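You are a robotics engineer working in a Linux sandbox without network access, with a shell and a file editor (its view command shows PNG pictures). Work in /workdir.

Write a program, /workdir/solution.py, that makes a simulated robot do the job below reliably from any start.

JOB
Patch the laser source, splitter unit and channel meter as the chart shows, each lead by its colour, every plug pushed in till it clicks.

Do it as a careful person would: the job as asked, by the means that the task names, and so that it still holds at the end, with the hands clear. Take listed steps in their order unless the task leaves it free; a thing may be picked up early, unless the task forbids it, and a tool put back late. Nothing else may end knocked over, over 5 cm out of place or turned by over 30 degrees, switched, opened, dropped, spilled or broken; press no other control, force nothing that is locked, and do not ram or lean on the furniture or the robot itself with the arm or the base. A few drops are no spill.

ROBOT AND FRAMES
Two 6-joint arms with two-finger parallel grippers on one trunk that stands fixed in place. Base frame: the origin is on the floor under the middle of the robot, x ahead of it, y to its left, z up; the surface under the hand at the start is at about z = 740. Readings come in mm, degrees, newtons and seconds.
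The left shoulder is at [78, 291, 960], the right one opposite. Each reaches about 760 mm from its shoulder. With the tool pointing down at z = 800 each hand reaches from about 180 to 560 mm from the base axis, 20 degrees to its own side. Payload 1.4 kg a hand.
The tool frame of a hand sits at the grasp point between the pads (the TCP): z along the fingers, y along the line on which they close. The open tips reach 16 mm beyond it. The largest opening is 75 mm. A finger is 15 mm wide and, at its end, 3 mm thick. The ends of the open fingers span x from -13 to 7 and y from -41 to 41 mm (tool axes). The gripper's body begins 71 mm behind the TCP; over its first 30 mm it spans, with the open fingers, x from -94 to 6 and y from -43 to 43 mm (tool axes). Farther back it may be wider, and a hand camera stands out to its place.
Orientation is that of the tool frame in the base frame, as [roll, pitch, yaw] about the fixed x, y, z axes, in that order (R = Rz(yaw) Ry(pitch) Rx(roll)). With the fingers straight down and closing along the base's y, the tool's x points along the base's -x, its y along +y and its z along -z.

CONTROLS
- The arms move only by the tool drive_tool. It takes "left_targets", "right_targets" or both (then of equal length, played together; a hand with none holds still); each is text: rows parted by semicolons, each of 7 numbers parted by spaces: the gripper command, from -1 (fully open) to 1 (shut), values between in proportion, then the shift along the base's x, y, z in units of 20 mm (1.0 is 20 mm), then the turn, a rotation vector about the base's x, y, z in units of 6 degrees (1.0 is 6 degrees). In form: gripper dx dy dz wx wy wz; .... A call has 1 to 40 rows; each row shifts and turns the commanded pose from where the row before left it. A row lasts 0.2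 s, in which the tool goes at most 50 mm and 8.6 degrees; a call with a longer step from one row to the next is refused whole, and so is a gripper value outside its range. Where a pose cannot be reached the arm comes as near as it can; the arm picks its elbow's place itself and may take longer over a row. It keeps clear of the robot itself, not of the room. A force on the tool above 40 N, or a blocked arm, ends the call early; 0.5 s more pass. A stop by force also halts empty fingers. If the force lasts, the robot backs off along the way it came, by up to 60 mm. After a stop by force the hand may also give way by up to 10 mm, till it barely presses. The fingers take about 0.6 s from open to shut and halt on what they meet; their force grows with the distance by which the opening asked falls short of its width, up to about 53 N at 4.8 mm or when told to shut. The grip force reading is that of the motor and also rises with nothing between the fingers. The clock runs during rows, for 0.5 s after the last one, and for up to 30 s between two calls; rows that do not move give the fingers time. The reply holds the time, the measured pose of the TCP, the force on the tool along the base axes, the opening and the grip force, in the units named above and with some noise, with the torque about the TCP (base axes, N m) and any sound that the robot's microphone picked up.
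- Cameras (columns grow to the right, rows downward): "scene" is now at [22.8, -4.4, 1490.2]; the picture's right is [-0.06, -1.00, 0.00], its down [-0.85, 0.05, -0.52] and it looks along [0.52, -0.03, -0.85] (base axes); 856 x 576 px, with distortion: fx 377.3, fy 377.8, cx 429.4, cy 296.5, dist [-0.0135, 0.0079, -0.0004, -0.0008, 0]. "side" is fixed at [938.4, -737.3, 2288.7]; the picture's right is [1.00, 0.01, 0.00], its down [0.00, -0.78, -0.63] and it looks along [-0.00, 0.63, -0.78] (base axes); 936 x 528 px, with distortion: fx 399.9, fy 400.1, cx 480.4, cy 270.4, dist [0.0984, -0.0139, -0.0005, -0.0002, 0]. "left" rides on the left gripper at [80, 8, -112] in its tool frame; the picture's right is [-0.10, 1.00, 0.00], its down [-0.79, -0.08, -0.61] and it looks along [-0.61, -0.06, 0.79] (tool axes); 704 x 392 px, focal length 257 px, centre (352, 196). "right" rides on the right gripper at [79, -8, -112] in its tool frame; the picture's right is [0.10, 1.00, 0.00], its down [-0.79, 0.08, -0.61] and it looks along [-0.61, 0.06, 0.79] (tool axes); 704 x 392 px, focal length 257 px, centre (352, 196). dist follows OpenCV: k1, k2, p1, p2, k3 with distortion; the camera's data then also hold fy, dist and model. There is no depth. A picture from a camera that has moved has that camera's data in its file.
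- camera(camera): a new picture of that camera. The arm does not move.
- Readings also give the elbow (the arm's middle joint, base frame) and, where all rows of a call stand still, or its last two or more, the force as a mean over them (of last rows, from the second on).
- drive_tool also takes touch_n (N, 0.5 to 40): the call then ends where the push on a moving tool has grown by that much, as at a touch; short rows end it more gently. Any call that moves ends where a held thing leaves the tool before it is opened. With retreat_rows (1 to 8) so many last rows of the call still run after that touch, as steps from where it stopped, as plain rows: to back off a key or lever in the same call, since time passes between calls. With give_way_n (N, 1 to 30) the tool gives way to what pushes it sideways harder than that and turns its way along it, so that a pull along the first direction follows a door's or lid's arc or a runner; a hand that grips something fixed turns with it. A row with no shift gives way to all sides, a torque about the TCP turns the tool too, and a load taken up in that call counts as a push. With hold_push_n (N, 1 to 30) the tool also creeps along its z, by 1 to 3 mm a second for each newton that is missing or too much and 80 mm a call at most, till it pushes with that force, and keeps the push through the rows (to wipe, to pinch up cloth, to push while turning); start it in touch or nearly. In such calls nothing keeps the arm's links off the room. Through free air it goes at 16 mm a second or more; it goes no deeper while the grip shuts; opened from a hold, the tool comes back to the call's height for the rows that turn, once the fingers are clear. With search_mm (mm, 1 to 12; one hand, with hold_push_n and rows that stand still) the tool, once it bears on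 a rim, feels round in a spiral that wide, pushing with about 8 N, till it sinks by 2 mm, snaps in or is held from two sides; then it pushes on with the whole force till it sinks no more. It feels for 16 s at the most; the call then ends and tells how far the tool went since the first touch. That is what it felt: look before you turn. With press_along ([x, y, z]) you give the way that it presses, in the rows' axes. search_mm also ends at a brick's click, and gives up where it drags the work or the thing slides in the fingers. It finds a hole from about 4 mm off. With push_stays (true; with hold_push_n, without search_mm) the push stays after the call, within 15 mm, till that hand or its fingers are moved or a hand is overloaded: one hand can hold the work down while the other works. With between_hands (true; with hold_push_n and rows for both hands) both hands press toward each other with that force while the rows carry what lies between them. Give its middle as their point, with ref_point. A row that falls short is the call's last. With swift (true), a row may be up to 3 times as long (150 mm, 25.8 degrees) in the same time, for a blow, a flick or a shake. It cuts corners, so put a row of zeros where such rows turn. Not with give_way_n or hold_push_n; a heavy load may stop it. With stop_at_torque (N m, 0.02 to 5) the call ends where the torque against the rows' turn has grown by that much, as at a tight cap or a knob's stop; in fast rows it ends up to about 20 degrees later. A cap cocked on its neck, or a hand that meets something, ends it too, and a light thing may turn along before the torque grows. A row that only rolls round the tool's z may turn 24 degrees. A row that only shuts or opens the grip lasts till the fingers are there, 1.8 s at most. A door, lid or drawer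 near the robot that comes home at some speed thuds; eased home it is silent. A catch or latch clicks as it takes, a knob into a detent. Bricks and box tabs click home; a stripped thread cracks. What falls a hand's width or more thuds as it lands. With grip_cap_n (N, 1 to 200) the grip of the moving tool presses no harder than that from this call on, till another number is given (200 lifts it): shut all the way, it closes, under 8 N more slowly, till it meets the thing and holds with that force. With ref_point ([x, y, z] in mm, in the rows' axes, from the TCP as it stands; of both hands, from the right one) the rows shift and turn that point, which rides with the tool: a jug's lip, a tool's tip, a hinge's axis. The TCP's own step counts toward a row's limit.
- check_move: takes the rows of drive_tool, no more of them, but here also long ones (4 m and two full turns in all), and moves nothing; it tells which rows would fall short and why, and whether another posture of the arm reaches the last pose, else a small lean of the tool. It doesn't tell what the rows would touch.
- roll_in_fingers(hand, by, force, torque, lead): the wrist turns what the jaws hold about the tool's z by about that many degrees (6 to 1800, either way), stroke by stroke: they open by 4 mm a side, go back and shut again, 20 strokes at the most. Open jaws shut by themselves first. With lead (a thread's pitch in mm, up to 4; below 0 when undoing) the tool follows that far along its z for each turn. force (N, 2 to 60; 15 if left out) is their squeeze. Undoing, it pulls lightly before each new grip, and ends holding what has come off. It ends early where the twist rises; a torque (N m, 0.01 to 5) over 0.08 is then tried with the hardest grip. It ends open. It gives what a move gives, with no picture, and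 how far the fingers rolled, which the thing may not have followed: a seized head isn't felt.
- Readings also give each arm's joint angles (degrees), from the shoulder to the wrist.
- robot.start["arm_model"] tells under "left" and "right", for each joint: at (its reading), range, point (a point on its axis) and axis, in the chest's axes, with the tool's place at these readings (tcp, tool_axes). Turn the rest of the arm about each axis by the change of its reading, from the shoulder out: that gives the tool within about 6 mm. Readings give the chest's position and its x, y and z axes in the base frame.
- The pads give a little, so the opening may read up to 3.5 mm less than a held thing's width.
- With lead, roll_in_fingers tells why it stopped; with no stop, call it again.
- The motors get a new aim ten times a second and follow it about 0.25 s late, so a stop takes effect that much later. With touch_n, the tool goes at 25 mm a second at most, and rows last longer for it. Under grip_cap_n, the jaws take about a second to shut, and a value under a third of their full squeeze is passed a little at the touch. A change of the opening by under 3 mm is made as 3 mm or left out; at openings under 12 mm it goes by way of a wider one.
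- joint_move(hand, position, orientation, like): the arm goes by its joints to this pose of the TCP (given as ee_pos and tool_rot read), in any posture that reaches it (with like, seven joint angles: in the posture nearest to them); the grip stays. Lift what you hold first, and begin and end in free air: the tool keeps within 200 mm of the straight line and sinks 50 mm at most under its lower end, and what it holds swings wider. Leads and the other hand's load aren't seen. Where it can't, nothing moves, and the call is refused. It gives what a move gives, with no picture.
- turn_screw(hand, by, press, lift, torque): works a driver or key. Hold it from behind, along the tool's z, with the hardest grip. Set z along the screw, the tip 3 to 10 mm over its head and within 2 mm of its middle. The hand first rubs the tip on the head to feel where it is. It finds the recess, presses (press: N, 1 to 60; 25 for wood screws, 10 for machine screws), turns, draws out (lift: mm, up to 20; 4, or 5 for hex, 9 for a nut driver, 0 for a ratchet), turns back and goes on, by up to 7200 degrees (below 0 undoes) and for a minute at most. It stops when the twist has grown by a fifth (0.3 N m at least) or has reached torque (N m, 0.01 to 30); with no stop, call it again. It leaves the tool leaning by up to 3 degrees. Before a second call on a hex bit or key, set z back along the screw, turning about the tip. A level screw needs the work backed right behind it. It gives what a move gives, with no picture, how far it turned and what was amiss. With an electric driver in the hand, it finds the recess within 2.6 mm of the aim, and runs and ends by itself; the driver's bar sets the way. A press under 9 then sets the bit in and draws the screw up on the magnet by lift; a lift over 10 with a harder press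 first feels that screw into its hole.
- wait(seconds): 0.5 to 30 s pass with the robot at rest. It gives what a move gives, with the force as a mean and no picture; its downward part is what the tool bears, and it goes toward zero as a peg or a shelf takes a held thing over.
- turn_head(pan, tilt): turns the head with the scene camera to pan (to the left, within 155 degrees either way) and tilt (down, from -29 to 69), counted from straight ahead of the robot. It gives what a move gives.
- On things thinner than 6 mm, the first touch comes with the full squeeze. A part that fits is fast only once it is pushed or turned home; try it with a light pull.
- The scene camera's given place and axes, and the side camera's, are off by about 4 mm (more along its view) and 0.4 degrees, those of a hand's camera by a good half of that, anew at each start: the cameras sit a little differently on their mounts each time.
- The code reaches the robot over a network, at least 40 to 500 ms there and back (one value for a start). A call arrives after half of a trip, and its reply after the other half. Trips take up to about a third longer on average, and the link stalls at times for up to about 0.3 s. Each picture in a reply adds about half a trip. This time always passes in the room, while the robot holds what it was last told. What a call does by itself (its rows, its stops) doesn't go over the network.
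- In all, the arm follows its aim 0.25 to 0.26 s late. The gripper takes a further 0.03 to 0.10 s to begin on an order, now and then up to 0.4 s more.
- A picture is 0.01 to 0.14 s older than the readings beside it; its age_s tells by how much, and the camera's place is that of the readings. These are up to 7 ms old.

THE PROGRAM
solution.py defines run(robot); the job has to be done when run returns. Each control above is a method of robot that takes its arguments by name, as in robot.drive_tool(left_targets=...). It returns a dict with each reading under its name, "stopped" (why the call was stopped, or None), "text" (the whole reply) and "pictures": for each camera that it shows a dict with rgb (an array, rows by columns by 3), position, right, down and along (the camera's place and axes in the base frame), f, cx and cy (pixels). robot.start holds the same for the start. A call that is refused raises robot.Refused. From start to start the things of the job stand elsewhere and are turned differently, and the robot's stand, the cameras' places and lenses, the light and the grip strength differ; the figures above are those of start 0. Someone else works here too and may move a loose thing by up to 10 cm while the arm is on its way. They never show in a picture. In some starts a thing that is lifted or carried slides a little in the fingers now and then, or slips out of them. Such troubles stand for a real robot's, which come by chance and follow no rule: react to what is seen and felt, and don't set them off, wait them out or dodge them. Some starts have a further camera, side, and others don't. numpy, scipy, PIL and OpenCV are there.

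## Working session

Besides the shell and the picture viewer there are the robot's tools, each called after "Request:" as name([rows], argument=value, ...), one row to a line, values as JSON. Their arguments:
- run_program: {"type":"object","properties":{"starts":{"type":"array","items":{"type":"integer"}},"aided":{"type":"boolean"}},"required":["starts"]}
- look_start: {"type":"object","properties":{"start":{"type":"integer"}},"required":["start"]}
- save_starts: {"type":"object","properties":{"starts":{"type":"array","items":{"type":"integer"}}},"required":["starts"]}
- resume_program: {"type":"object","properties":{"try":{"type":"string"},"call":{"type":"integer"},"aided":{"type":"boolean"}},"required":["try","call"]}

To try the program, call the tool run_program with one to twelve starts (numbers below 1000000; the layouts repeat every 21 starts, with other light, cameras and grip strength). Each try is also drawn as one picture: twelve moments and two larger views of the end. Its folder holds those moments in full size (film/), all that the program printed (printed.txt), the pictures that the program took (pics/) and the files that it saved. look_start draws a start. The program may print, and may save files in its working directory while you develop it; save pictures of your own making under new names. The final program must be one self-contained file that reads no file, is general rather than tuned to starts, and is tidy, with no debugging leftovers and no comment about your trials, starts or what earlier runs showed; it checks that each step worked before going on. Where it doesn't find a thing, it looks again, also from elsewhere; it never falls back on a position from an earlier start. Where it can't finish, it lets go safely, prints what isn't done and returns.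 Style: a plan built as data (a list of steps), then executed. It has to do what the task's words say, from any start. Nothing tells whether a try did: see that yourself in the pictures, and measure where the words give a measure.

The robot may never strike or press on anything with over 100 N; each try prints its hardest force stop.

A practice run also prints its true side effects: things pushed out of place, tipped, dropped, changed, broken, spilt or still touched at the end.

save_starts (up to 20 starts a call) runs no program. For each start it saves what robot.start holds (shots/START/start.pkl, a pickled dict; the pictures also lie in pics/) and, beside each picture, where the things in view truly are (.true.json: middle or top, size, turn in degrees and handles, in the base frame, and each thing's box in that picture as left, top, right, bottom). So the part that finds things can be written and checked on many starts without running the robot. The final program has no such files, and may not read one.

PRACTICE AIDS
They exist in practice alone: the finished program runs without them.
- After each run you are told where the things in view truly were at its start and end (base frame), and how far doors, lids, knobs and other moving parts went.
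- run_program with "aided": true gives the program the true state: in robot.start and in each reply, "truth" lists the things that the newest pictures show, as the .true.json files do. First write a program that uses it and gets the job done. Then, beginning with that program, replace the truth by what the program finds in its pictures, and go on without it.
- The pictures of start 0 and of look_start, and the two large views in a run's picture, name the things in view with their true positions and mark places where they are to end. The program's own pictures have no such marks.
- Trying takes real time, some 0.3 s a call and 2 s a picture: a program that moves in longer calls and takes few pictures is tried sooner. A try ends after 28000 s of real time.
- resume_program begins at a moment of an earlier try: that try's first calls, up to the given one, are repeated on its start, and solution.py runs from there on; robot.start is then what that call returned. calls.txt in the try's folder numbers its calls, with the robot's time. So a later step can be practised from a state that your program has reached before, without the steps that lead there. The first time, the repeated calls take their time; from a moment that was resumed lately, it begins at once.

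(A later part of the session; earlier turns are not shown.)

```bash
cd /workdir && nproc && free -g && ls runs | tail -8 && for r in runs/044*; do echo "== $r"; grep -E "enter|  hold|near|stuck" $r/dev.txt | cut -c1-190 | sed 's/   */ /g' | head -70; done | head -200
```

```text
2
               total        used        free      shared  buff/cache   available
Mem:               3           0           3           0           0           3
Swap:              0           0           0
040_start7
041_start7
042_start7
043_start7
044_start10
044_start13
044_start5
044_start8
== runs/044_start10
[ 157 p 39 231] hold 0.85 [0.36 0.09 0.55] 10.2 T(378 67 763 y85 t90 z757-768)
[ 164 p 40 242] hold 0.7 [ 0.11 0.49 -1.95] 10.2 T(416 113 780 y0 t90 z775-786)
[ 169 p 42 246] near [-2.98 0.78 0.81]
[ 176 p 44 253] enter 0.2 [0.03 0.25 0.16] [2.72 0.3 0.11] T(432 113 782 y0 t90 z777-787)
[ 199 p 48 299] hold 0.89 [-0.44 0.28 -0.07] 10.2 T(393 358 769 y96 t90 z764-774)
[ 204 p 49 308] hold 0.8 [-0.41 0.49 -0.83] 10.2 T(417 35 782 y0 t90 z777-787)
[ 209 p 51 312] near [-4.31 0.37 -0.53]
[ 216 p 53 319] enter 0.2 [-2.65 -0.34 -1.27] [-2.64 -0.35 -1.25] T(428 37 781 y0 t89 z775-786)
[ 220 p 54 324] hold 0.78 [-0.38 0.52 -1.93] 10.2 T(417 38 779 y0 t90 z774-784)
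[ 229 p 58 331] near [-3.44 -1.54 1.54]
[ 236 p 60 338] enter 0.2 [-1.72 0.27 -2.37] [-1.71 0.29 -2.34] T(428 37 780 y0 t89 z775-785)
[ 240 p 61 344] hold 0.87 [-0.26 0.43 -1.1 ] 10.2 T(416 36 780 y0 t90 z775-785)
[ 249 p 65 350] near [-3.24 0.07 1.39]
[ 256 p 67 358] enter 0.2 [0.05 0.17 0.04] [2.41 0.15 0.08] T(432 37 782 y0 t91 z776-787)
[ 278 p 71 398] hold 0.9 [-0.34 0.93 -0.03] 10.2 T(302 182 766 y70 t90 z761-771)
[ 283 p 72 407] hold 0.83 [-0.23 1.29 -1.52] 10.2 T(417 234 784 y0 t90 z779-790)
[ 288 p 74 410] near [-4.98 -0.79 -0.38]
[ 295 p 76 418] enter 0.2 [-0.62 0.34 -0.25] [ 3.4 -0.31 -1.44] T(431 235 782 y0 t91 z776-787)
[ 305 p 77 450] find_near [] 0.0 0.0
[ 323 p 83 479] hold 0.86 [-0.09 0.51 -0.76] 10.2 T(258 -143 766 y-102 t89 z760-771)
[ 329 p 84 489] hold 0.79 [-0.06 0.88 -2.31] 10.2 T(417 152 783 y0 t91 z777-789)
[ 336 p 87 494] near [-3.45 -0.06 0.29]
[ 343 p 89 502] enter 0.2 [ 0.95 0.19 -0.68] [ 3.51 0.18 -0.71] T(432 151 782 y0 t91 z776-787)
[ 362 p 93 540] hold 0.68 [-0.08 0.69 1.43] 10.2 T(382 -168 763 y-106 t89 z757-768)
[ 368 p 94 551] hold 0.85 [-0.16 1.17 -1.96] 10.2 T(418 -71 782 y0 t91 z776-787)
[ 377 p 98 558] near [-3.77 0.54 -0.31]
[ 384 p100 565] enter 0.2 [ 1.14 0. -0.63] [ 4.48 0.01 -0.7 ] T(433 -71 781 y0 t91 z776-787)
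[ 393 p101 589] find_near [] 0.61 0.34
[ 395 p102 595] find_near [] 0.57 1.1
[ 411 p107 627] find_near [] 0.61 1.84
[ 610 p139 912] hold 0.79 [ 0.1 0.05 -0.34] 10.2 T(339 76 763 y76 t89 z757-768)
[ 616 p140 922] hold 0.8 [-0.07 0.39 -2.25] 10.2 T(415 76 782 y0 t90 z777-787)
[ 621 p142 926] near [-4.57 0.04 0.46]
[ 628 p144 933] enter 0.2 [ 1.62 0.17 -0.08] [ 4.45 0.18 -0.07] T(433 75 782 y0 t91 z776-787)
[ 647 p148 968] hold 0.76 [ 0.24 -0.66 2.69] 10.2 T(292 119 763 y139 t88 z757-769)
[ 652 p149 978] hold 0.81 [ 0.3 0.12 -0.08] 10.2 T(415 -1 783 y0 t88 z777-789)
[ 661 p153 985] near [-3.57 -0.16 -2.06]
[ 668 p155 993] enter 0.2 [ 1.71 -0.08 0.25] [ 4.33 -0.06 0.31] T(433 -1 783 y0 t89 z777-788)
[ 715 p163 1066] hold 0.69 [ 0.01 -0.23 0.05] 10.2 T(381 -278 771 y-70 t90 z766-776)
[ 720 p164 1074] hold 0.72 [ 0.37 0.44 -5.19] 10.2 T(417 -146 781 y0 t90 z776-787)
[ 729 p168 1080] near [-4.15 -0.78 -0.06]
[ 736 p170 1088] enter 0.2 [-0.14 0.02 0.5 ] [2.11 0. 0.48] T(432 -147 782 y0 t90 z777-787)
[ 756 p174 1129] hold 0.86 [ 0.5 0.84 -0.19] 10.5 T(310 -294 771 y-88 t90 z766-776)
[ 762 p175 1139] hold 0.82 [ 0.29 1.28 -3.09] 10.2 T(413 -109 783 y0 t90 z778-788)
[ 767 p177 1143] near [-3.46 -0.01 0.91]
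[ 774 p179 1150] enter 0.2 [ 0.92 -1.22 0.39] [ 0.86 -1.22 0.42] T(427 -110 784 y0 t90 z779-789)
[ 780 p180 1157] hold 0.76 [ 0.34 1.27 -2.82] 10.2 T(418 -109 784 y0 t91 z779-789)
[ 789 p184 1164] near [-2.54 0.06 0.9 ]
[ 796 p186 1172] enter 0.2 [ 0.41 -0.26 -0.83] [ 2.99 -0.25 -0.83] T(432 -109 782 y0 t91 z776-787)
[1077 p238 1596] hold 0.64 [ 0.21 -0.81 -1.14] 10.5 T(366 -67 851 y-178 t90 z844-859)
[1081 p239 1603] hold 0.68 [ 0.4 -0.28 -3.37] 10.2 T(415 -185 782 y179 t91 z777-788)
[1086 p241 1607] near [-3.18 0.28 0.11]
[1093 p243 1615] enter 0.2 [ 2.55 -0.05 0.1 ] [ 6.07 -0.04 0.11] T(433 -185 781 y-180 t92 z775-787)
== runs/044_start13
[ 112 p 33 174] hold 0.92 [-0.5 0.18 0.91] 10.1 T(495 358 767 y81 t90 z762-773)
[ 117 p 34 183] hold 0.84 [-0.35 0.93 -2.92] 10.1 T(464 36 783 y0 t90 z778-788)
[ 124 p 37 189] near [-3.1 -0.32 -0.22]
[ 131 p 39 198] enter 0.2 [ 1.26 0.21 -0.56] [ 3.67 0.23 -0.52] T(482 37 782 y0 t91 z776-787)
[ 153 p 43 242] hold 0.97 [-0.39 -0.03 0.15] 10.1 T(470 251 769 y80 t90 z764-774)
[ 159 p 44 253] hold 0.86 [-0.24 0.22 -1.78] 10.1 T(468 73 782 y0 t90 z776-787)
[ 164 p 46 258] near [-4.62 -0.49 0.09]
[ 171 p 48 266] enter 0.2 [-2.63 -0.26 0.24] [2. 0.25 0.85] T(483 75 782 y0 t90 z777-787)
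[ 191 p 52 303] hold 0.9 [-0.37 0.32 -0.5 ] 10.1 T(394 -71 763 y-89 t89 z758-769)
[ 198 p 53 316] hold 0.83 [-0.36 0.84 -2.78] 10.1 T(465 150 784 y0 t90 z779-789)
[ 203 p 55 320] near [-4.54 -0.4 0.02]
[ 210 p 57 329] enter 0.2 [ 1.14 -0.07 0.43] [ 1.19 -0.07 0.44] T(477 151 784 y0 t90 z778-789)
[ 216 p 58 336] hold 0.77 [-0.17 0.79 -2.1 ] 10.1 T(468 151 783 y0 t90 z778-788)
[ 225 p 62 344] near [-2.88 -1. 0.48]
[ 232 p 64 352] enter 0.2 [ 0.6 0.35 -0.02] [ 3.06 0.37 -0.02] T(482 151 782 y0 t90 z777-787)
[ 253 p 68 397] hold 0.89 [-0.45 0.54 -0.51] 10.1 T(374 260 768 y89 t90 z763-773)
[ 259 p 69 407] hold 0.81 [-0.37 0.84 -2.18] 10.1 T(467 113 782 y0 t90 z777-787)
[ 264 p 71 412] near [-4.17 0.63 0.34]
[ 271 p 73 421] enter 0.2 [ 0.34 0.22 -0.46] [ 2.4 0.2 -0.49] T(481 113 782 y0 t91 z776-787)
[ 293 p 77 468] hold 0.82 [-0.4 -0.06 0.07] 10.1 T(384 372 769 y90 t90 z764-774)
[ 299 p 78 478] hold 0.84 [-0.12 0.44 -1.94] 10.1 T(467 235 780 y0 t91 z775-786)
[ 304 p 80 482] near [-4.13 -0.64 -0.14]
[ 311 p 82 491] enter 0.2 [-3.45 -0.38 -2.96] [-3.32 -0.44 -3.02] T(477 234 779 y-1 t89 z773-784)
[ 316 p 83 497] hold 0.84 [-0.23 0.6 -3.59] 10.1 T(468 237 782 y0 t91 z777-788)
[ 321 p 85 502] near [-5.54 -0.66 0.82]
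[ 328 p 87 510] enter 0.2 [-1.11 -1.53 0.39] [-1.37 -1.37 0.33] T(478 234 782 y-1 t90 z777-787)
[ 334 p 88 518] hold 0.82 [-0.3 0.57 -3.33] 10.1 T(466 236 782 y0 t90 z776-787)
[ 343 p 92 526] near [-4.06 -1.28 -0.38]
[ 350 p 94 534] enter 0.2 [-1.63 -0.83 -0.45] [-0.54 -1.13 -0.75] T(478 234 781 y-1 t90 z776-786)
[ 374 p 99 585] hold 0.88 [ 0.05 0.28 -0.6 ] 10.1 T(302 221 764 y92 t89 z759-770)
[ 379 p100 596] hold 0.84 [ 0.02 0.52 -2.01] 10.1 T(465 -1 781 y0 t90 z776-786)
[ 386 p103 603] near [-4.2 0.69 -0.03]
[ 393 p105 611] enter 0.2 [ 1.1 -0.11 -0.12] [ 3.95 -0.1 -0.14] T(482 -1 782 y0 t91 z776-787)
[ 503 p125 788] hold 0.74 [ 0.5 -0.34 -0.21] 10.3 T(426 -74 849 y-174 t93 z840-858)
[ 507 p126 795] hold 0.65 [ 0.46 0.16 -2.51] 10.1 T(465 -184 782 y-180 t90 z777-787)
[ 512 p128 799] near [-3.94 0.27 -0.54]
[ 519 p130 808] enter 0.2 [ 0.74 -0.27 0.13] [ 4.52 -0.26 0.1 ] T(483 -185 782 y-180 t91 z776-787)
[ 695 p161 1074] hold 0.62 [-0.41 -1.23 1.93] 10.1 T(407 1 848 y-180 t90 z841-856)
[ 701 p162 1083] hold 0.68 [-0.57 -0.09 -1.68] 10.1 T(466 -70 781 y-180 t90 z776-787)
[ 710 p166 1091] near [-4.25 -0.47 -0.71]
[ 717 p168 1099] enter 0.2 [1.66 0.01 0.25] [ 4.91 -0.03 0.18] T(483 -71 782 y-180 t90 z777-787)
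[ 741 p172 1153] hold 0.89 [ 0.39 0.21 -0.01] 10.1 T(368 -186 769 y-75 t90 z764-774)
[ 747 p173 1163] hold 0.8 [ 0.26 0.66 -1.83] 10.1 T(467 -146 781 y0 t90 z776-787)
[ 752 p175 1167] near [-4.53 -0.04 0.2 ]
[ 759 p177 1176] enter 0.2 [ 0.77 -0.25 -0.36] [ 3.05 -0.27 -0.28] T(482 -147 782 y0 t91 z777-787)
[ 871 p197 1354] hold 0.7 [ 0.75 -0.32 -2.74] 10.1 T(402 -50 842 y179 t91 z834-850)
[ 876 p198 1362] hold 0.62 [ 0.64 -0.01 -3.01] 10.1 T(465 -109 782 y-180 t91 z777-788)
[ 885 p202 1370] near [-3.95 0.34 -1.25]
[ 892 p204 1378] enter 0.2 [0.29 1.39 2.12] [0.32 1.42 2.1 ] T(477 -107 784 y-180 t91 z779-789)
[ 896 p205 1383] hold 0.62 [ 0.83 -0.16 -1.65] 10.1 T(469 -111 781 y179 t91 z775-787)
[ 905 p209 1391] near [-3.56 1.36 1.37]
[ 912 p211 1399] enter 0.2 [-1.64 -0.21 -1.3 ] [-1.53 -0.21 -1.32] T(478 -109 780 y-180 t90 z775-785)
[ 917 p212 1405] hold 0.59 [ 0.86 -0.12 -2.76] 10.1 T(468 -111 780 y-180 t91 z775-786)
[ 926 p216 1413] near [-4.43 0.65 0.05]
[ 933 p218 1422] enter 0.2 [ 0.57 -0.45 0.64] [ 3.45 -0.43 0.65] T(483 -109 782 y-180 t91 z776-787)
[ 997 p230 1528] hold 0.88 [-0.15 0.06 -0.2 ] 10.1 T(452 223 768 y-22 t89 z762-773)
[1003 p231 1536] hold 0.9 [-0.16 0.42 -2.36] 10.1 T(468 236 781 y0 t90 z776-786)
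[1012 p235 1544] near [-3.17 -1.36 0.34]
[1019 p237 1552] enter 0.2 [-0.24 0.46 0.79] [2.97 0.27 0.66] T(483 235 782 y0 t90 z777-787)
== runs/044_start5
[ 117 p 34 188] hold 0.89 [-0.14 0. 0.86] 9.8 T(412 161 768 y67 t90 z763-773)
[ 122 p 35 197] hold 0.78 [-0.42 0.53 -1.15] 9.8 T(466 111 781 y0 t90 z776-786)
[ 127 p 37 201] near [-5.11 -0.34 -0.15]
[ 134 p 39 210] enter 0.2 [0.44 0.13 0.1 ] [2.9 0.15 0.05] T(482 113 782 y0 t90 z777-787)
[ 156 p 43 254] hold 0.92 [-0.14 -1.97 0.89] 9.8 T(449 179 766 y77 t90 z761-771)
[ 160 p 44 262] hold 0.76 [-0.24 -1.28 -1.89] 9.8 T(467 74 781 y1 t90 z776-786)
[ 165 p 46 266] near [-4.72 -0.55 -0.04]
[ 172 p 48 275] enter 0.2 [-3.09 0.69 -2.37] [-3.09 0.7 -2.39] T(477 76 777 y0 t89 z772-783)
[ 177 p 49 281] hold 0.85 [-0.36 -1.22 -2.41] 9.8 T(467 76 779 y0 t90 z774-784)
[ 184 p 52 287] near [-5.02 -0.22 0.88]
[ 191 p 54 296] enter 0.2 [-1.62 0.32 -1.23] [-1.62 0.29 -1.27] T(477 75 779 y0 t89 z774-784)
[ 196 p 55 302] hold 0.81 [-0.41 -1.41 -2.29] 9.8 T(466 77 778 y0 t90 z773-783)
[ 205 p 59 310] near [-3.98 -0.05 0.76]
[ 212 p 61 318] enter 0.2 [-1.67 -0.82 -0.65] [-1.66 -0.81 -0.65] T(477 74 780 y0 t89 z774-785)
[ 217 p 62 324] hold 0.84 [-0.38 -1.39 -2.76] 9.8 T(466 76 778 y0 t90 z773-784)
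[ 226 p 66 332] near [-3.71 -0.07 1.56]
[ 233 p 68 340] enter 0.2 [-1.64 -0.43 -0.99] [-1.64 -0.43 -1.01] T(478 74 779 y0 t89 z774-785)
[ 238 p 69 346] hold 0.85 [-0.44 -1.21 -2.2 ] 9.8 T(467 76 780 y0 t90 z775-785)
[ 247 p 73 354] near [-4.36 -0.16 0.3 ]
[ 254 p 75 362] enter 0.2 [-1.67 -0.05 -1.04] [-1.67 -0.05 -1.02] T(478 75 779 y0 t89 z774-784)
[ 258 p 76 368] hold 0.79 [-0.46 -1.32 -2.16] 9.8 T(467 75 779 y0 t90 z773-784)
[ 267 p 80 376] near [-3.82 -0.37 0.33]
[ 274 p 82 384] enter 0.2 [-1.7 0.78 -1.49] [-1.69 0.76 -1.5 ] T(478 76 779 y0 t89 z773-784)
[ 279 p 83 390] hold 0.79 [-0.46 -1.39 -2.5 ] 9.8 T(466 77 778 y0 t90 z773-783)
[ 288 p 87 398] near [-3.28 -0.53 0.26]
[ 295 p 89 406] enter 0.2 [-1.71 -0.71 -0.55] [-1.7 -0.72 -0.55] T(477 74 780 y0 t89 z774-785)
[ 320 p 93 443] hold 0.57 [-0.42 -4.06 11.32] 10.3 T(425 55 773 y-21 t77 z761-784)
[ 327 p 94 452] hold 0.58 [-0.25 -0.6 -0.28] 10.2 T(466 75 781 y0 t88 z774-787)
[ 336 p 98 460] near [-3.64 0.37 0.83]
[ 343 p100 468] enter 0.2 [-0.92 -0.29 -1.83] [-0.88 -0.31 -1.86] T(478 75 780 y0 t87 z773-786)
[ 348 p101 474] hold 0.51 [-0.47 -0.83 -0.12] 10.2 T(466 75 781 y0 t88 z775-788)
[ 357 p105 482] near [-2.89 -1.18 1.66]
[ 364 p107 490] enter 0.2 [-0.96 -0.29 -0.98] [-0.99 -0.28 -0.95] T(478 75 780 y0 t88 z774-787)
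[ 369 p108 497] hold 0.56 [-0.41 -0.72 -0.36] 10.2 T(465 75 780 y0 t88 z774-786)
[ 378 p112 504] near [-2.54 -1.27 2.31]
[ 385 p114 512] enter 0.2 [-1.08 0.87 -1.43] [-1.04 0.87 -1.45] T(478 76 780 y0 t87 z774-787)
[ 391 p115 520] hold 0.6 [-0.29 -0.79 -0.18] 10.2 T(466 75 781 y0 t88 z775-787)
[ 400 p119 527] near [-2.92 0.39 1.42]
[ 407 p121 535] enter 0.2 [-1.36 -1.13 -0.93] [-1.34 -1.13 -0.93] T(477 74 780 y0 t87 z774-787)
[ 412 p122 542] hold 0.59 [-0.46 -0.85 -0.24] 10.2 T(466 74 779 y0 t88 z773-786)
[ 421 p126 549] near [-2.96 -0.99 1.57]
[ 428 p128 557] enter 0.2 [-1.18 -0.18 -0.88] [-1.22 -0.18 -0.86] T(478 75 780 y0 t88 z774-786)
[ 433 p129 564] hold 0.64 [-0.25 -0.88 0.1 ] 10.2 T(466 76 780 y0 t88 z774-786)
[ 442 p133 571] near [-4.5 -0.1 0.85]
[ 449 p135 580] enter 0.2 [-1.2 0.24 -0.88] [-1.22 0.24 -0.88] T(478 75 780 y0 t87 z774-787)
[ 454 p136 586] hold 0.64 [-0.3 -0.99 0.05] 10.2 T(468 74 781 y0 t88 z775-787)
[ 463 p140 594] near [-3.59 -0.9 4.28]
[ 470 p142 601] enter 1.9 [1.29 0.22 2.15] [4.32 0.26 2.06] T(483 75 783 y0 t88 z777-789)
[ 489 p146 636] hold 0.91 [-0.47 0.2 0.52] 10.2 T(335 -115 765 y-95 t89 z760-770)
[ 495 p147 649] hold 0.81 [-0.31 0.93 -2.28] 10.2 T(466 151 781 y0 t90 z776-786)
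[ 500 p149 654] near [-5.2 -0.61 0.49]
[ 507 p151 662] enter 0.2 [ 0.4 0.43 -0.29] [ 3.28 0.39 -0.33] T(482 151 782 y0 t91 z776-787)
[ 529 p155 707] hold 0.71 [-0.35 -0.02 1.76] 9.8 T(518 339 765 y71 t90 z760-770)
[ 534 p156 716] hold 0.84 [-0.3 0.71 -1.37] 9.8 T(466 37 781 y0 t90 z776-786)
[ 541 p159 722] near [-3.87 0.27 -0.05]
[ 548 p161 731] enter 0.2 [0.3 0.21 0.14] [2.99 0.24 0.07] T(482 37 782 y0 t90 z777-787)
[ 678 p183 940] hold 0.69 [-0.3 1.96 -2.65] 10.0 T(335 131 771 y163 t88 z765-776)
[ 684 p184 948] hold 0.72 [-0.39 0.46 -1.39] 10.0 T(468 234 780 y-180 t90 z775-785)
[ 691 p187 954] near [-3.45 -0.03 0.78]
[ 698 p189 963] enter 0.2 [-3.63 0.56 -3.33] [-3.5 0.49 -3.46] T(478 235 779 y-180 t88 z773-785)
[ 703 p190 970] hold 0.65 [-0.24 0.79 -7.36] 10.0 T(468 235 782 y-180 t90 z776-787)
[ 712 p194 978] near [-3. -0.81 1. ]
[ 719 p196 987] enter 0.2 [0.24 0.88 0.18] [2.59 0.89 0.18] T(482 235 782 y-180 t90 z777-787)
[ 742 p200 1036] hold 0.83 [-0.13 0.42 0.35] 10.2 T(287 165 768 y91 t89 z763-774)
[ 750 p201 1049] hold 0.9 [-0.11 1.09 -2.31] 10.2 T(466 -1 780 y0 t90 z775-786)
[ 755 p203 1053] near [-4.69 0.06 0.06]
[ 762 p205 1061] enter 0.2 [ 0.86 -0.06 -0.58] [ 3.48 -0.07 -0.56] T(482 -1 782 y0 t90 z777-787)
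[ 805 p212 1138] hold 0.91 [ 0.16 0.3 -0.77] 9.8 T(438 -252 764 y-99 t90 z759-769)
[ 811 p213 1149] hold 0.75 [ 0.06 0.97 -3.03] 9.8 T(466 -71 781 y0 t90 z776-786)
[ 818 p216 1155] near [-3.71 -0.16 0.58]
== runs/044_start8
[ 84 p 28 130] hold 0.89 [-0.41 -0.69 2.23] 10.3 T(385 180 772 y61 t89 z766-777)
[ 88 p 29 137] hold 0.87 [-0.26 0.68 -0.97] 10.3 T(465 110 784 y0 t90 z779-789)
[ 93 p 31 142] near [-4.63 0.58 0.9 ]
[ 100 p 33 151] enter 0.2 [0.43 0.27 1.14] [3.82 0.29 1.08] T(482 113 782 y0 t90 z777-787)
[ 121 p 37 197] hold 1.0 [-0.59 0.46 -0.49] 10.3 T(411 384 768 y90 t90 z763-773)
[ 127 p 38 208] hold 0.82 [-0.34 1.03 -3.03] 10.3 T(464 36 783 y0 t90 z777-788)
[ 132 p 40 213] near [-3.72 0.58 0.35]
[ 139 p 42 222] enter 0.2 [ 1.2 -1.89 0.21] [ 1.22 -1.89 0.23] T(477 35 783 y0 t91 z778-789)
[ 146 p 43 231] hold 0.9 [-0.35 0.99 -2.34] 10.3 T(468 35 784 y0 t91 z779-790)
[ 151 p 45 236] near [-4.65 -0.26 0.15]
[ 158 p 47 244] enter 0.2 [ 1.4 0.41 -0.22] [ 3.65 0.4 -0.22] T(483 37 782 y0 t91 z776-787)
[ 180 p 51 286] hold 0.94 [-0.31 -0.08 0.44] 10.3 T(344 -144 765 y-92 t89 z760-770)
[ 186 p 52 297] hold 0.81 [-0.37 0.69 -3.2 ] 10.3 T(464 151 782 y0 t90 z777-787)
[ 191 p 54 301] near [-4.8 -0.32 0.3 ]
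```

```bash
cd /workdir && cat devlog.py; sed -n 1,273p src/b_panel.py
```

```text
import pickle,numpy as np,time,types
np.set_printoptions(precision=2,suppress=True,linewidth=200)
_f=None; N=dict(calls=0,pics=0,t=0)
def LOG(*a):
    global _f
    _f=_f or open('dev.txt','w')
    print(f"[{N['calls']:4d} p{N['pics']:3d} {N['t']:5.0f}]",*[round(float(x),2) if isinstance(x,(float,np.floating)) else x for x in a],file=_f,flush=True)
V=[]
def hook(g):
    Link,Hand=g['Link'],g['Hand']; call=Link.call; look=Hand.look
    def c(self,control,**a):
        N['calls']+=1; r=call(self,control,**a); N['t']=self.readings.get('time',0); N['pics']+=control=='camera'
        for l in r.get('text','').splitlines():
            if l.startswith('heard') and 'snap' not in l: LOG('   !',l)
        return r
    def l(self,loaded=False):
        v=look(self,loaded); t=self.link.readings.get('truth')
        V.append(dict(n=N['pics'],hand=self.name,camera=v.camera.copy(),tool=v.tool.copy(),placed=v.placed,white=self.white,opening=self.read('opening'),filled=dict(self.panel.filled),truth=t,joints=v.joints))
        return v
    Link.call=c; Hand.look=l
    if 'Job' in g:
        init=g['Job'].__init__
        def i(self,r): init(self,r); G['job']=self
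        g['Job'].__init__=i
def SAVE(job):
    pickle.dump(V,open('views.pkl','wb')); LOG('home',len(job.home),'missing',[p for p in job.chart if p not in job.home],'cpu',time.process_time())
G={}
def TRUTH(colour,p):
    j=G.get('job')
    if j is None: return ''
    t=j.link.readings.get('truth',[]); t=t.get('things',[]) if isinstance(t,dict) else t
    c=(p@[-26.5,0,0,1])[:3]+j.panel_guess
    t=[x for x in t if x['name']==colour+' test plug']
    if not t: return ''
    x=min(t,key=lambda x:np.linalg.norm(x['centre']-c))
    return 'T(%d %d %d y%d t%d z%d-%d)'%(*x['centre'],(x['yaw']+270)%360-180,x['tilt'],*x['foot_top_z'])


# ---------------------------------------------------------------- the panel in a picture

PATCH_STEP = 0.5


def mouth_template(step, blur):
    """A port's face seen straight on: a dark mouth in a pale rim."""
    profiles = []
    for half, rim in zip(np.array(MOUTH) / 2, (1.8, 1.8)):
        count = int(round((half + rim) / step))
        along = np.abs(np.arange(-count, count + 1) * step)
        profiles.append(1 / (1 + np.exp(1.7 * (along - half) / blur)))
    return (1 - np.outer(profiles[1], profiles[0])).astype(np.float32)


def match_patch(view, middle, template, radius, least):
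    """The pixel at which a patch of an upright face is found near where it should be."""
    margin = 2 * int(radius / PATCH_STEP)
    size = (template.shape[1] + margin, template.shape[0] + margin)
    patch, pixels = view.flatten(view.grey, middle, -EY, -EZ, size, PATCH_STEP)
    scores = cv2.matchTemplate(patch, template, cv2.TM_CCOEFF_NORMED)
    _, best, _, (column, row) = cv2.minMaxLoc(scores)
    if best < least or not (0 < column < margin and 0 < row < margin):
        return None
    window = np.s_[row:row + template.shape[0], column:column + template.shape[1]]
    if not view.holds(pixels[window]).all() or patch[window].std() < 5:
        return None
    right = column + vertex(*scores[row, column - 1:column + 2]) - margin / 2
    down = row + vertex(*scores[row - 1:row + 2, column]) - margin / 2
    return view.pixel(middle - PATCH_STEP * (right * EY + down * EZ))


def match_edge(view, middle, along, across, sign):
    """A sighting of a straight edge within two pixels of where it should be."""
    middle = np.array(middle)
    here, ahead, beside = view.project([middle, middle + along, middle + across])
    way = (ahead - here) / np.linalg.norm(ahead - here)
    normal = np.array([-way[1], way[0]])
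    normal *= np.sign(normal @ (beside - here))
    offsets = np.arange(-4, 4.1, 0.5)
    pixels = here + offsets[None, :, None] * normal + np.arange(-5, 6)[:, None, None] * way
    if not view.holds(pixels).all():
        return None
    slopes = sign * np.gradient(view.sample(view.grey, pixels), axis=1)
    slope = slopes.mean(0)
    peak = 3 + int(np.argmax(slope[3:-3]))
    if peak in (3, len(slope) - 4) or slope[peak] < 2.5 or slopes[:, peak].min() < 0.3 * slope[peak]:
        return None
    offset = offsets[peak] + 0.5 * vertex(*slope[peak - 1:peak + 2])
    return [*middle, *normal, normal @ here + offset, 0.6]


def point_sightings(point, pixel, spread=0.25):
    """Sightings are rows: a point, a direction in the picture, how far along it the point shows, the spread."""
    return [[*point, 1, 0, pixel[0], spread], [*point, 0, 1, pixel[1], spread]]


def sighting_misses(view, sightings, camera):
    pixels = view.project(sightings[:, :3], camera)
    return ((pixels * sightings[:, 3:5]).sum(-1) - sightings[:, 5]) / sightings[:, 6]


def fit_pose(misses_at, start, expected, covariance, scales):
    """The pose that best suits some sightings and what was expected; stray sightings count little."""
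    information = np.linalg.inv(covariance)
    trials = np.vstack([np.zeros(6), 0.01 * np.eye(6)])
    for scale in scales:
        misses = misses_at(moved(start, trials))
        slope = (misses[1:] - misses[0]) / 0.01
        weighted = slope / (1 + (misses[0] / scale) ** 2)
        start = moved(start, np.linalg.solve(weighted @ slope.T + information,
                                             -weighted @ misses[0] - information @ gap(expected, start)))
    return start


def fit_camera(view, sightings, expected, covariance):
    """Set the view's camera to suit the sightings and what was expected; give those that agree."""
    sightings = np.array(sightings)
    view.camera = fit_pose(lambda cameras: sighting_misses(view, sightings, cameras), view.camera,
                           expected, covariance, (60, 30, 15, 8, 4, 3, 2, 2, 2))
    return sightings[np.abs(sighting_misses(view, sightings, view.camera)) < 3.5]


def find_port_row(view):
    """Sightings of the row of ports, wherever it lies in the picture, by its pattern of gaps."""
    best = {}
    for depth in (0.0, -60.0, 60.0, -120.0, 120.0):
        face, pixels = view.flatten(view.grey, (depth, 0, PORT_Z), -EY, -EZ, (1300, 300), 1.0)
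        template = mouth_template(1.0, 1.2)
        scores = cv2.matchTemplate(face, template, cv2.TM_CCOEFF_NORMED)
        rows, columns = np.nonzero((scores > 0.6) & (scores == cv2.dilate(scores, np.ones((9, 9)))))
        order = np.argsort(-scores[rows, columns])[:80]
        spots = np.column_stack([columns, rows])[order] + np.array(template.shape[::-1]) // 2
        for first, second in np.ndindex(len(spots), len(spots)):
            step = spots[second] - spots[first]
            if 28 < step[0] < 50 and abs(step[1]) < 0.25 * step[0]:
                for index in (1, 2, 3, 4, 6, 7, 8):
                    row = grow_port_row(spots, {index: first, index + 1: second})
                    if len(row) > len(best):
                        best = {port: pixels[spots[spot][1], spots[spot][0]] for port, spot in row.items()}
    if len(best) < 8:
        return None
    names = list(PORTS)
    return [row for port, pixel in best.items() for row in point_sightings(port_point(names[port]), pixel, 0.7)]


def grow_port_row(spots, row):
    """From two neighbouring ports outward, take each spot that lies where the next port belongs."""
    along = np.array(list(PORTS.values()))
    seed = min(row)
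    for port in sorted(set(range(len(along))) - set(row), key=lambda other: abs(other - seed - 0.5)):
        near = sorted(row, key=lambda other: abs(other - port))[:3]
        first, last = near[0], near[-1]
        scale = (spots[row[first]] - spots[row[last]]) / (along[first] - along[last])
        reach = along[port] - along[first]
        distances = np.linalg.norm(spots - spots[row[first]] - scale * reach, axis=1)
        if distances.min() < 1.5 + 0.05 * abs(reach):
            row[port] = int(np.argmin(distances))
    return row


class Panel:
    """The marks by which a camera is placed: free mouths, edges, and the labels as first seen."""
    LABEL_SIZE = (48, 40)

    def __init__(self):
        self.filled = {}
        self.label_patches = {name: [] for name in PORTS}
        self.labels = {}

    @staticmethod
    def label_point(name):
        return np.array([FRONT_X, PORTS[name], LABEL_Z])

    @staticmethod
    def faces(view, point, least):
        way = point - view.camera[:3, 3]
        return way[0] > least * np.linalg.norm(way)

    def patch_sightings(self, view, radius):
        found = []
        for name in PORTS:
            point = port_point(name)
            blur = 0.2 + 0.8 * np.linalg.norm(point - view.camera[:3, 3]) / view.focal
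            marks = [] if name in self.filled else [(point, mouth_template(PATCH_STEP, blur), 0.8)]
            if name in self.labels:
                marks.append((self.label_point(name), self.labels[name], 0.85))
            for middle, template, least in marks:
                pixel = match_patch(view, middle, template, radius, least) if self.faces(view, middle, 0.4) else None
                if pixel is not None:
                    found += point_sightings(middle, pixel)
        return found

    def locate(self, view, covariance):
        """Move the view's camera to where the marks show it to be; give the sightings that agree."""
        expected = view.camera
        lever = np.linalg.norm(port_point("2") - expected[:3, 3])
        spread = np.sqrt(np.trace(covariance[:3, :3]) + np.radians(lever) ** 2 * np.trace(covariance[3:, 3:]))
        sightings = self.patch_sightings(view, np.clip(2.5 * spread, 4, 16))
        if len(sightings) >= 6:
            fit_camera(view, sightings, expected, covariance)
            sightings = self.patch_sightings(view, 2.5)
        if len(sightings) >= 6:
            fit_camera(view, sightings, expected, covariance)
            edges = [match_edge(view, *edge) for edge in EDGES]
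            kept = fit_camera(view, sightings + [edge for edge in edges if edge], expected, covariance)
            if np.sum(kept[:, 6] < 0.5) >= max(6, 0.7 * len(sightings)):
                return kept
        view.camera = expected
        return None

    def collect_labels(self, view):
        """Keep the labels that this well-placed view shows from the front, clear of the fingers."""
        for name in PORTS:
            middle = self.label_point(name)
            patch, pixels = view.flatten(view.grey, middle, -EY, -EZ, self.LABEL_SIZE, PATCH_STEP)
            if self.faces(view, middle, 0.6) and view.shows(pixels).all():
                distance = np.linalg.norm(middle - view.camera[:3, 3])
                self.label_patches[name].append((distance, (patch - patch.mean()) / (patch.std() + 1)))

    def settle_labels(self):
        for name, patches in self.label_patches.items():
            nearest = sorted(patches, key=lambda entry: entry[0])[:3]
            if nearest:
                self.labels[name] = np.median([patch for _, patch in nearest], axis=0).astype(np.float32)


# ---------------------------------------------------------------- an arm's errors

class Calibration:
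    """Where an arm's hand truly is in the panel frame, for given readings of its joints.

    The unknowns are the shoulder's pose (6), the joints' offsets (6), their sag under the
    arm's weight (6) and the seat of the camera on the hand (6).
    """
    SPREAD = np.array([100, 200, 8, 0.7, 0.7, 8] + [1.5, 1.5, 1.5, 3, 3, 3] + [0.001, 0.03, 0.05, 0.1, 0.1, 0.1]
                      + [2.5, 2.5, 2.5, 0.3, 0.3, 0.3])
    SCATTER = np.diag([0.5, 0.5, 0.5, 0.15, 0.15, 0.15]) ** 2

    def __init__(self, chain, mount, panel_guess):
        self.chain, self.mount = chain, mount
        self.to_shoulder = pose(-chain.points[0])
        self.shoulder = pose(chain.points[0] - panel_guess)
        self.errors = np.zeros(len(self.SPREAD))
        self.covariance = np.diag(self.SPREAD ** 2)
        self.views = []
        self.finger_sightings = None

    def tool(self, joints, errors=None):
        errors = self.errors if errors is None else errors
        lever = self.chain.jacobian(joints)[2]
        true_joints = joints + errors[..., 6:12] + errors[..., 12:18] * lever
        return self.shoulder @ poses(errors[..., :6]) @ self.to_shoulder @ self.chain.forward(true_joints)

    def shoulder_place(self):
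        return (self.shoulder @ poses(self.errors[:6]))[:3, 3]

    def jacobian(self, joints):
        tools = np.array([self.tool(joints + nudge) for nudge in np.vstack([np.zeros(6), 0.01 * np.eye(6)])])
        return gap(tools[0], tools[1:]).T / 0.01

    def seat(self, errors=None):
        """The camera's pose in the tool frame."""
        return self.mount @ poses((self.errors if errors is None else errors)[..., 18:])

    def trials(self):
        return self.errors + np.vstack([np.zeros(len(self.SPREAD)), 0.001 * np.eye(len(self.SPREAD))])

    def camera(self, joints):
        """The camera's pose, and how that moves with each unknown."""
        trials = self.trials()
        cameras = self.tool(joints, trials) @ self.seat(trials)
        return cameras[0], gap(cameras[0], cameras[1:]).T / 0.001

    def expect(self, joints):
        camera, slope = self.camera(joints)
        return camera, slope @ self.covariance @ slope.T + self.SCATTER

    def joints_for(self, tool, guess):
        """The readings at which the tool truly has this pose, and by how much it falls short."""
        joints = np.array(guess, float)
        for _ in range(6):
            wanted = self.chain.forward(joints) @ np.linalg.inv(self.tool(joints)) @ tool
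            joints, miss = self.chain.inverse(wanted, joints)
            if miss > 60 or np.abs(gap(self.tool(joints), tool)).max() < 0.03:
                break
        return joints, np.abs(gap(self.tool(joints), tool) * [1, 1, 1, 3, 3, 3]).max()

    def learn(self, view, sightings, rounds=1):
        self.views.append((view.without_pixels(), sightings))
        self.refit(rounds)

    def refit(self, rounds):
        nudges = np.vstack([np.zeros(6), 0.01 * np.eye(6)])
        for _ in range(rounds):
            information = np.diag(self.SPREAD ** -2.0)
            pull = -information @ self.errors
            for view, sightings in self.views:
                camera, slope = self.camera(view.joints)
                misses = sighting_misses(view, sightings, moved(camera, nudges))
                rates = (misses[1:] - misses[0]) / 0.01
                loosen = np.linalg.inv(np.eye(6) + rates @ rates.T @ self.SCATTER)
                information += slope.T @ loosen @ rates @ rates.T @ slope
                pull -= slope.T @ loosen @ rates @ misses[0]
            if self.finger_sightings:
                misses = sighting_misses(*self.finger_sightings, self.seat(self.trials()))
                rates = (misses[1:] - misses[0]) / 0.001
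                information += rates @ rates.T
                pull -= rates @ misses[0]
            self.covariance = np.linalg.inv(information)
            self.errors = self.errors + self.covariance @ pull
```

```bash
cd /workdir && cat > t_ent.py <<'E'
import re,glob,sys,numpy as np
np.set_printoptions(precision=2,suppress=True,linewidth=200)
def nums(s): return [float(x) for x in re.findall(r'-?\d+\.?\d*(?:e-?\d+)?',s)]
rows=[];fails=[]
for f in sorted(sum([glob.glob(f'runs/{p}*/dev.txt') for p in sys.argv[1:]],[])):
    first=None;tries=[];h=None;hs=[];over=False
    for l in open(f):
        b=l[l.index(']')+1:].strip()
        if b.startswith('opening'): hs=[];tries=[]
        if b.startswith('fetch'): over=False
        if b.startswith('taken'): over=True
        if b.startswith('hold'):
            v=nums(b.split('T(')[0]); hs.append(v)
        if b.startswith('enter') and hs:
            v=nums(b.split('T(')[0]); a,s=np.array(v[-6:-3]),np.array(v[-3:])
            if s[0]>a[0]+1.5 and s[0]>1:
                rows.append((f[5:-8],over,len(tries),hs[0][2],hs[-1][1],hs[-1][2],hs[-1][3],hs[-1][0],a[0],s[0],s[1],s[2]))
                for t in tries[-1:]: fails.append((t[0],*(t[1:]-s[1:])))
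            else: tries.append(a)
for r in rows: print(r[0],int(r[1]),r[2],np.array(r[3:]))
A=np.array([r[3:] for r in rows if not r[1]])
print(len(A),'mean',A.mean(0),'sd',A.std(0))
for name,cols,y in (('z~sz',[2],8),('z~sz,x',[2,6],8),('z~sz,pitch,x',[2,3,6],8),('y~sy',[1],7)):
    X=np.column_stack([A[:,cols],np.ones(len(A))]); c=np.linalg.lstsq(X,A[:,y],rcond=None)[0]; print(name,c,(A[:,y]-X@c).std())
print(np.array(fails))
E
python3 t_ent.py 044 | cut -c1-120
```

```text
044_start10 0 0 [ 0.09  0.11  0.49 -1.95  0.7   0.03  2.72  0.3   0.11]
044_start10 0 2 [ 0.28 -0.26  0.43 -1.1   0.87  0.05  2.41  0.15  0.08]
044_start10 0 0 [ 0.93 -0.23  1.29 -1.52  0.83 -0.62  3.4  -0.31 -1.44]
044_start10 0 0 [ 0.51 -0.06  0.88 -2.31  0.79  0.95  3.51  0.18 -0.71]
044_start10 0 0 [ 0.69 -0.16  1.17 -1.96  0.85  1.14  4.48  0.01 -0.7 ]
044_start10 0 0 [ 0.05 -0.07  0.39 -2.25  0.8   1.62  4.45  0.18 -0.07]
044_start10 0 0 [-0.66  0.3   0.12 -0.08  0.81  1.71  4.33 -0.06  0.31]
044_start10 0 0 [-0.23  0.37  0.44 -5.19  0.72 -0.14  2.11  0.    0.48]
044_start10 0 1 [ 0.84  0.34  1.27 -2.82  0.76  0.41  2.99 -0.25 -0.83]
044_start10 1 0 [-0.81  0.4  -0.28 -3.37  0.68  2.55  6.07 -0.04  0.11]
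044_start13 0 0 [ 0.18 -0.35  0.93 -2.92  0.84  1.26  3.67  0.23 -0.52]
044_start13 0 0 [-0.03 -0.24  0.22 -1.78  0.86 -2.63  2.    0.25  0.85]
044_start13 0 1 [ 0.32 -0.17  0.79 -2.1   0.77  0.6   3.06  0.37 -0.02]
044_start13 0 0 [ 0.54 -0.37  0.84 -2.18  0.81  0.34  2.4   0.2  -0.49]
044_start13 0 0 [ 0.28  0.02  0.52 -2.01  0.84  1.1   3.95 -0.1  -0.14]
044_start13 1 0 [-0.34  0.46  0.16 -2.51  0.65  0.74  4.52 -0.26  0.1 ]
044_start13 1 0 [-1.23 -0.57 -0.09 -1.68  0.68  1.66  4.91 -0.03  0.18]
044_start13 0 0 [ 0.21  0.26  0.66 -1.83  0.8   0.77  3.05 -0.27 -0.28]
044_start13 1 2 [-0.32  0.86 -0.12 -2.76  0.59  0.57  3.45 -0.43  0.65]
044_start13 0 0 [ 0.06 -0.16  0.42 -2.36  0.9  -0.24  2.97  0.27  0.66]
044_start5 0 0 [ 0.   -0.42  0.53 -1.15  0.78  0.44  2.9   0.15  0.05]
044_start5 0 6 [-4.06 -0.3  -0.99  0.05  0.64  1.29  4.32  0.26  2.06]
044_start5 0 0 [ 0.2  -0.31  0.93 -2.28  0.81  0.4   3.28  0.39 -0.33]
044_start5 0 0 [-0.02 -0.3   0.71 -1.37  0.84  0.3   2.99  0.24  0.07]
044_start5 0 1 [ 1.96 -0.24  0.79 -7.36  0.65  0.24  2.59  0.89  0.18]
044_start5 0 0 [ 0.42 -0.11  1.09 -2.31  0.9   0.86  3.48 -0.07 -0.56]
044_start5 0 0 [ 0.3   0.06  0.97 -3.03  0.75  1.37  4.09 -0.01 -0.12]
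044_start5 0 1 [-0.72  0.13  0.01 -5.25  0.68 -2.37  2.14 -0.29  1.2 ]
044_start5 0 0 [ 0.23  0.45  1.06 -3.19  0.79  1.61  5.1  -0.33 -0.64]
044_start8 0 0 [-0.69 -0.26  0.68 -0.97  0.87  0.43  3.82  0.29  1.08]
044_start8 0 1 [ 0.46 -0.35  0.99 -2.34  0.9   1.4   3.65  0.4  -0.22]
044_start8 0 0 [-0.08 -0.37  0.69 -3.2   0.81  2.55  5.26  0.45 -0.77]
044_start8 0 0 [-0.47 -0.32  0.08 -0.7   0.9   0.84  3.67  0.14  0.78]
044_start8 1 0 [-0.36  0.24 -0.16 -2.96  0.72  0.22  3.56 -0.26  0.17]
044_start8 0 0 [-0.14 -0.18  0.64 -2.43  0.87 -0.32  2.47  0.24  0.27]
044_start8 0 0 [-0.41  0.08 -0.23 -1.42  0.91  0.91  3.78 -0.15  0.49]
044_start8 0 0 [ 0.94  0.18  1.32 -8.01  0.7  -0.4   2.92 -0.13 -0.4 ]
044_start8 0 0 [ 0.1  -0.3   0.98 -3.16  0.82  0.92  4.36  0.4  -0.46]
044_start8 0 0 [ 0.42  0.07  0.63 -1.5   0.83  0.97  3.61 -0.21 -0.15]
34 mean [ 0.07 -0.09  0.64 -2.47  0.81  0.52  3.41  0.11 -0.01] sd [0.89 0.24 0.47 1.71 0.07 1.02 0.82 0.27 0.68]
z~sz [-1.23  0.78] 0.3579867001216813
z~sz,x [-1.22 -0.16  1.33] 0.33195242267364866
z~sz,pitch,x [-1.29 -0.05 -0.13  1.15] 0.3235685515525071
y~sy [-0.74  0.04] 0.1983856965828166
[[-1.72  0.12 -2.45]
 [ 0.92 -0.97  1.22]
 [ 1.14 -0.44  0.45]
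 [-1.64  0.22 -1.95]
 [-1.2  -0.02 -2.94]
 [-3.63 -0.33 -3.51]
 [-2.41  0.   -4.27]
 [ 1.2  -2.29  0.43]]
```

```bash
cd /workdir && python3 - <<'E'
import re,glob,numpy as np
np.set_printoptions(precision=1,suppress=True,linewidth=200)
def nums(s): return [float(x) for x in re.findall(r'-?\d+\.?\d*(?:e-?\d+)?',s)]
lat=[];D=[]
for f in sorted(glob.glob('runs/03[4-9]*/dev.txt')+glob.glob('runs/04*/dev.txt')):
    S=[];e=None
    for l in open(f):
        b=l[l.index(']')+1:].strip()
        if b.startswith('enter'): v=nums(b.split('T(')[0]); e=(v[-6],v[-3]); S=[]
        if b.startswith('regrip'): e=None;S=[]
        if b.startswith('stroke'): S.append(nums(b.split('T(')[0]))
        if b.startswith('pressed') and S:
            S=np.array(S); ok='True' in b
            m=np.abs(S[:,2:4]).max()
            if not ok or m>2.5 or (e and e[1]-e[0]<2): print(f[5:-8],b[:16],e,S[:,:4].tolist())
            lat.append(m); D.append((S[-2,0] if ok else -1))
print(np.sort(lat)); print(np.unique(D,return_counts=True))
E
for r in runs/044*; do echo == $r; grep -E "offer|taking|taken|TROUBLE|opening (0|1[1-9])" $r/dev.txt | cut -c1-170 | sed 's/   */ /g' | head -50; done
```

```text
044_start13 pressed 1 True [ (0.34, 2.4) [[12.0, 5.6, 1.82, -0.32], [17.0, 5.94, 2.06, -0.39], [22.0, 6.49, 1.62, -0.44], [27.0, 10.78, 2.33, -0.17], [31.0, 11.41, 2.57, 0.58]]
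044_start13 pressed OUT Fals (-1.63, -0.54) [[12.0, -0.81, 0.44, -4.26], [17.0, -0.71, 0.78, -4.64], [22.0, -11.31, 1.11, -9.87], [27.0, -12.78, 0.79, -14.52], [32.0, -14.49, 0.59, -20.11]]
044_start5 pressed D True [ (0.29, 1.78) [[12.0, 4.16, 0.01, 1.12], [17.0, 4.95, -0.18, 1.06], [22.0, 5.33, 0.72, 1.2], [27.0, 9.6, -0.17, 1.55], [31.0, 9.71, -0.27, 1.45]]
[ 0.4  0.5  0.5  0.5  0.5  0.5  0.6  0.6  0.6  0.6  0.6  0.7  0.7  0.8  0.8  0.8  0.8  1.   1.   1.   1.1  1.1  1.1  1.1  1.1  1.2  1.2  1.2  1.3  1.3  1.4  1.4  1.6  1.6  1.6  1.6  1.6  1.7  1.7
  2.   2.6 20.1]
(array([-1., 12., 17., 22., 27., 32.]), array([ 1,  6, 13, 17,  4,  1]))
== runs/044_start10
[ 405 p105 615] TROUBLE D the fingers do not come down beside the green plug
[ 424 p109 641] TROUBLE D the fingers do not come down beside the green plug
[ 470 p116 707] TROUBLE D the grip on the green plug is 8.7 mm wide
[ 514 p123 772] TROUBLE D the green plug lies on its narrow side
[ 570 p131 850] offer -70 -149.0 45
[ 576 p133 859] taking True [-0.2 0.36 1.2 ] T(365 -70 847 y178 t88 z838-855)
[ 580 p134 862] taking True [-0.28 -0.17 0.26] T(365 -69 847 y178 t88 z838-855)
[ 583 p135 864] taking True [-1.14 0.48 -0.83] T(365 -69 847 y178 t88 z838-855)
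[ 588 p135 875] TROUBLE D the grip on the green plug is 10.8 mm wide
[ 838 p195 1249] TROUBLE D the green plug lies on its broad side
[ 852 p198 1275] TROUBLE D the green plug lies on its narrow side
[ 900 p206 1358] offer -70 -149.0 45
[ 906 p208 1366] taking True [-0.46 -0.42 1.1 ] T(364 -67 851 y170 t85 z841-861)
[ 909 p209 1369] taking True [ 0.1 -0.15 1.21] T(364 -67 851 y170 t85 z841-861)
[ 912 p210 1371] taking True [-0.19 0.35 0.63] T(364 -67 851 y170 t85 z841-861)
[ 913 p210 1373] opening 11.5
[ 917 p210 1381] TROUBLE D the grip on the green plug is 11.5 mm wide
[ 941 p213 1416] offer -70 -149.0 45
[ 949 p215 1426] taking True [-0.66 -0.3 -1.31] T(366 -68 851 y175 t87 z842-860)
[ 954 p216 1430] taking True [ 0.09 -0.84 -1.16] T(366 -68 851 y175 t87 z842-860)
[ 957 p217 1433] taking True [0.83 0.75 0.2 ] T(366 -68 851 y175 t87 z842-860)
[ 958 p217 1434] opening 11.2
[ 962 p217 1443] TROUBLE D the grip on the green plug is 11.2 mm wide
[ 985 p220 1477] offer -70 -149.0 45
[ 993 p222 1487] taking True [ 1.24 -0.03 0.27] T(366 -65 852 y168 t84 z841-862)
[ 997 p223 1491] taking True [-0.73 0.26 -0.25] T(368 -62 850 y169 t84 z839-860)
[1000 p224 1493] taking True [-0.77 0.37 -0.26] T(368 -63 850 y169 t84 z839-860)
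[1001 p224 1495] opening 11.5
[1005 p224 1503] TROUBLE D the grip on the green plug is 11.5 mm wide
[1056 p231 1572] offer -70 -149.0 45
[1063 p233 1581] taking True [-0.88 0.58 0.23] T(367 -67 851 y-180 t89 z843-859)
[1067 p234 1585] taking True [ 0.72 0.36 -0.38] T(367 -67 851 y-180 t89 z843-859)
[1070 p235 1587] taking True [-0.23 0.96 -0.25] T(367 -67 851 y-180 t89 z843-859)
[1073 p237 1589] taken [-2.03 -1.33 -1.33 0.07 -0.11 -0.01]
== runs/044_start13
[ 412 p108 652] TROUBLE D the green plug lies on its narrow side
[ 483 p118 762] offer -70 -149.0 45
[ 490 p120 773] taking True [-1. -0.22 0.14] T(426 -74 849 y-176 t92 z841-858)
[ 493 p121 775] taking True [-0.04 -0.09 1.23] T(426 -74 849 y-176 t92 z841-858)
[ 496 p122 778] taking True [0.87 0.84 0.39] T(426 -74 849 y-176 t92 z841-858)
[ 499 p124 780] taken [ 0.56 -1.72 -0.41 0.23 0.2 -0.25]
[ 558 p136 868] opening 13.1
[ 558 p136 868] TROUBLE A the grip on the orange plug is 13.1 mm wide
[ 595 p142 928] opening 13.3
[ 595 p142 928] TROUBLE A the grip on the orange plug is 13.3 mm wide
[ 631 p148 985] TROUBLE A the orange plug lies on its narrow side
[ 672 p154 1044] offer -70 -73.0 45
[ 680 p156 1056] taking True [-0.75 -0.47 0.29] T(406 1 848 y-180 t90 z840-856)
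[ 684 p157 1060] taking True [-1.06 0.51 -0.63] T(406 1 848 y-180 t90 z840-856)
[ 687 p158 1062] taking True [-0.94 -0.82 -0.15] T(407 1 848 y-180 t90 z840-856)
[ 690 p160 1064] taken [-2.58 1.3 0.17 0.11 0.11 -0.06]
[ 779 p180 1219] TROUBLE B the red plug lies on its narrow side
[ 825 p187 1292] TROUBLE B the left arm stopped: left hand out of reach, approached as far as the arm can
[ 850 p190 1327] offer -70 -130.0 45
[ 857 p192 1338] taking True [ 0.43 -0.66 -0.04] T(401 -50 842 y179 t90 z834-850)
[ 861 p193 1342] taking True [0.02 0.29 0.36] T(401 -50 842 y179 t90 z834-850)
[ 863 p194 1343] taking True [ 0.05 1.54 -0.02] T(401 -50 842 y179 t90 z834-850)
[ 866 p196 1345] taken [ 0.24 -1.65 -0.3 0.15 0.3 0.25]
== runs/044_start5
[ 297 p 89 411] TROUBLE 2 the orange plug does not find the mouth of port 2
[ 573 p165 775] TROUBLE OUT the yellow plug lies on its narrow side
[ 618 p172 850] offer -70 118.0 45
[ 626 p174 861] taking True [ 1.85 -1.09 0.91] T(409 185 852 y20 t80 z840-865)
[ 631 p175 866] taking True [ 2.26 -0.55 0.65] T(411 178 843 y20 t80 z831-855)
[ 635 p176 870] taking True [-1.12 -0.22 -0.59] T(412 177 842 y20 t80 z829-854)
[ 636 p176 871] opening 0.0
[ 640 p176 880] TROUBLE OUT the grip on the yellow plug is 0.0 mm wide
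[ 661 p179 911] TROUBLE OUT the yellow plug lies on its broad side
== runs/044_start8
[ 286 p 73 475] TROUBLE D the green plug lies on its narrow side
[ 325 p 79 539] offer -70 -149.0 45
[ 332 p 81 550] taking True [0.21 0.09 0.15] T(406 -75 840 y-180 t90 z832-848)
[ 336 p 82 554] taking True [0.42 0.62 0.37] T(406 -75 840 y-180 t90 z832-848)
[ 340 p 83 558] taking True [ 0.28 -0.85 -0.67] T(406 -75 840 y-180 t90 z832-848)
[ 343 p 85 560] taken [-1.23 -0.5 -1.08 -0.02 -0.18 -0.2 ]
```

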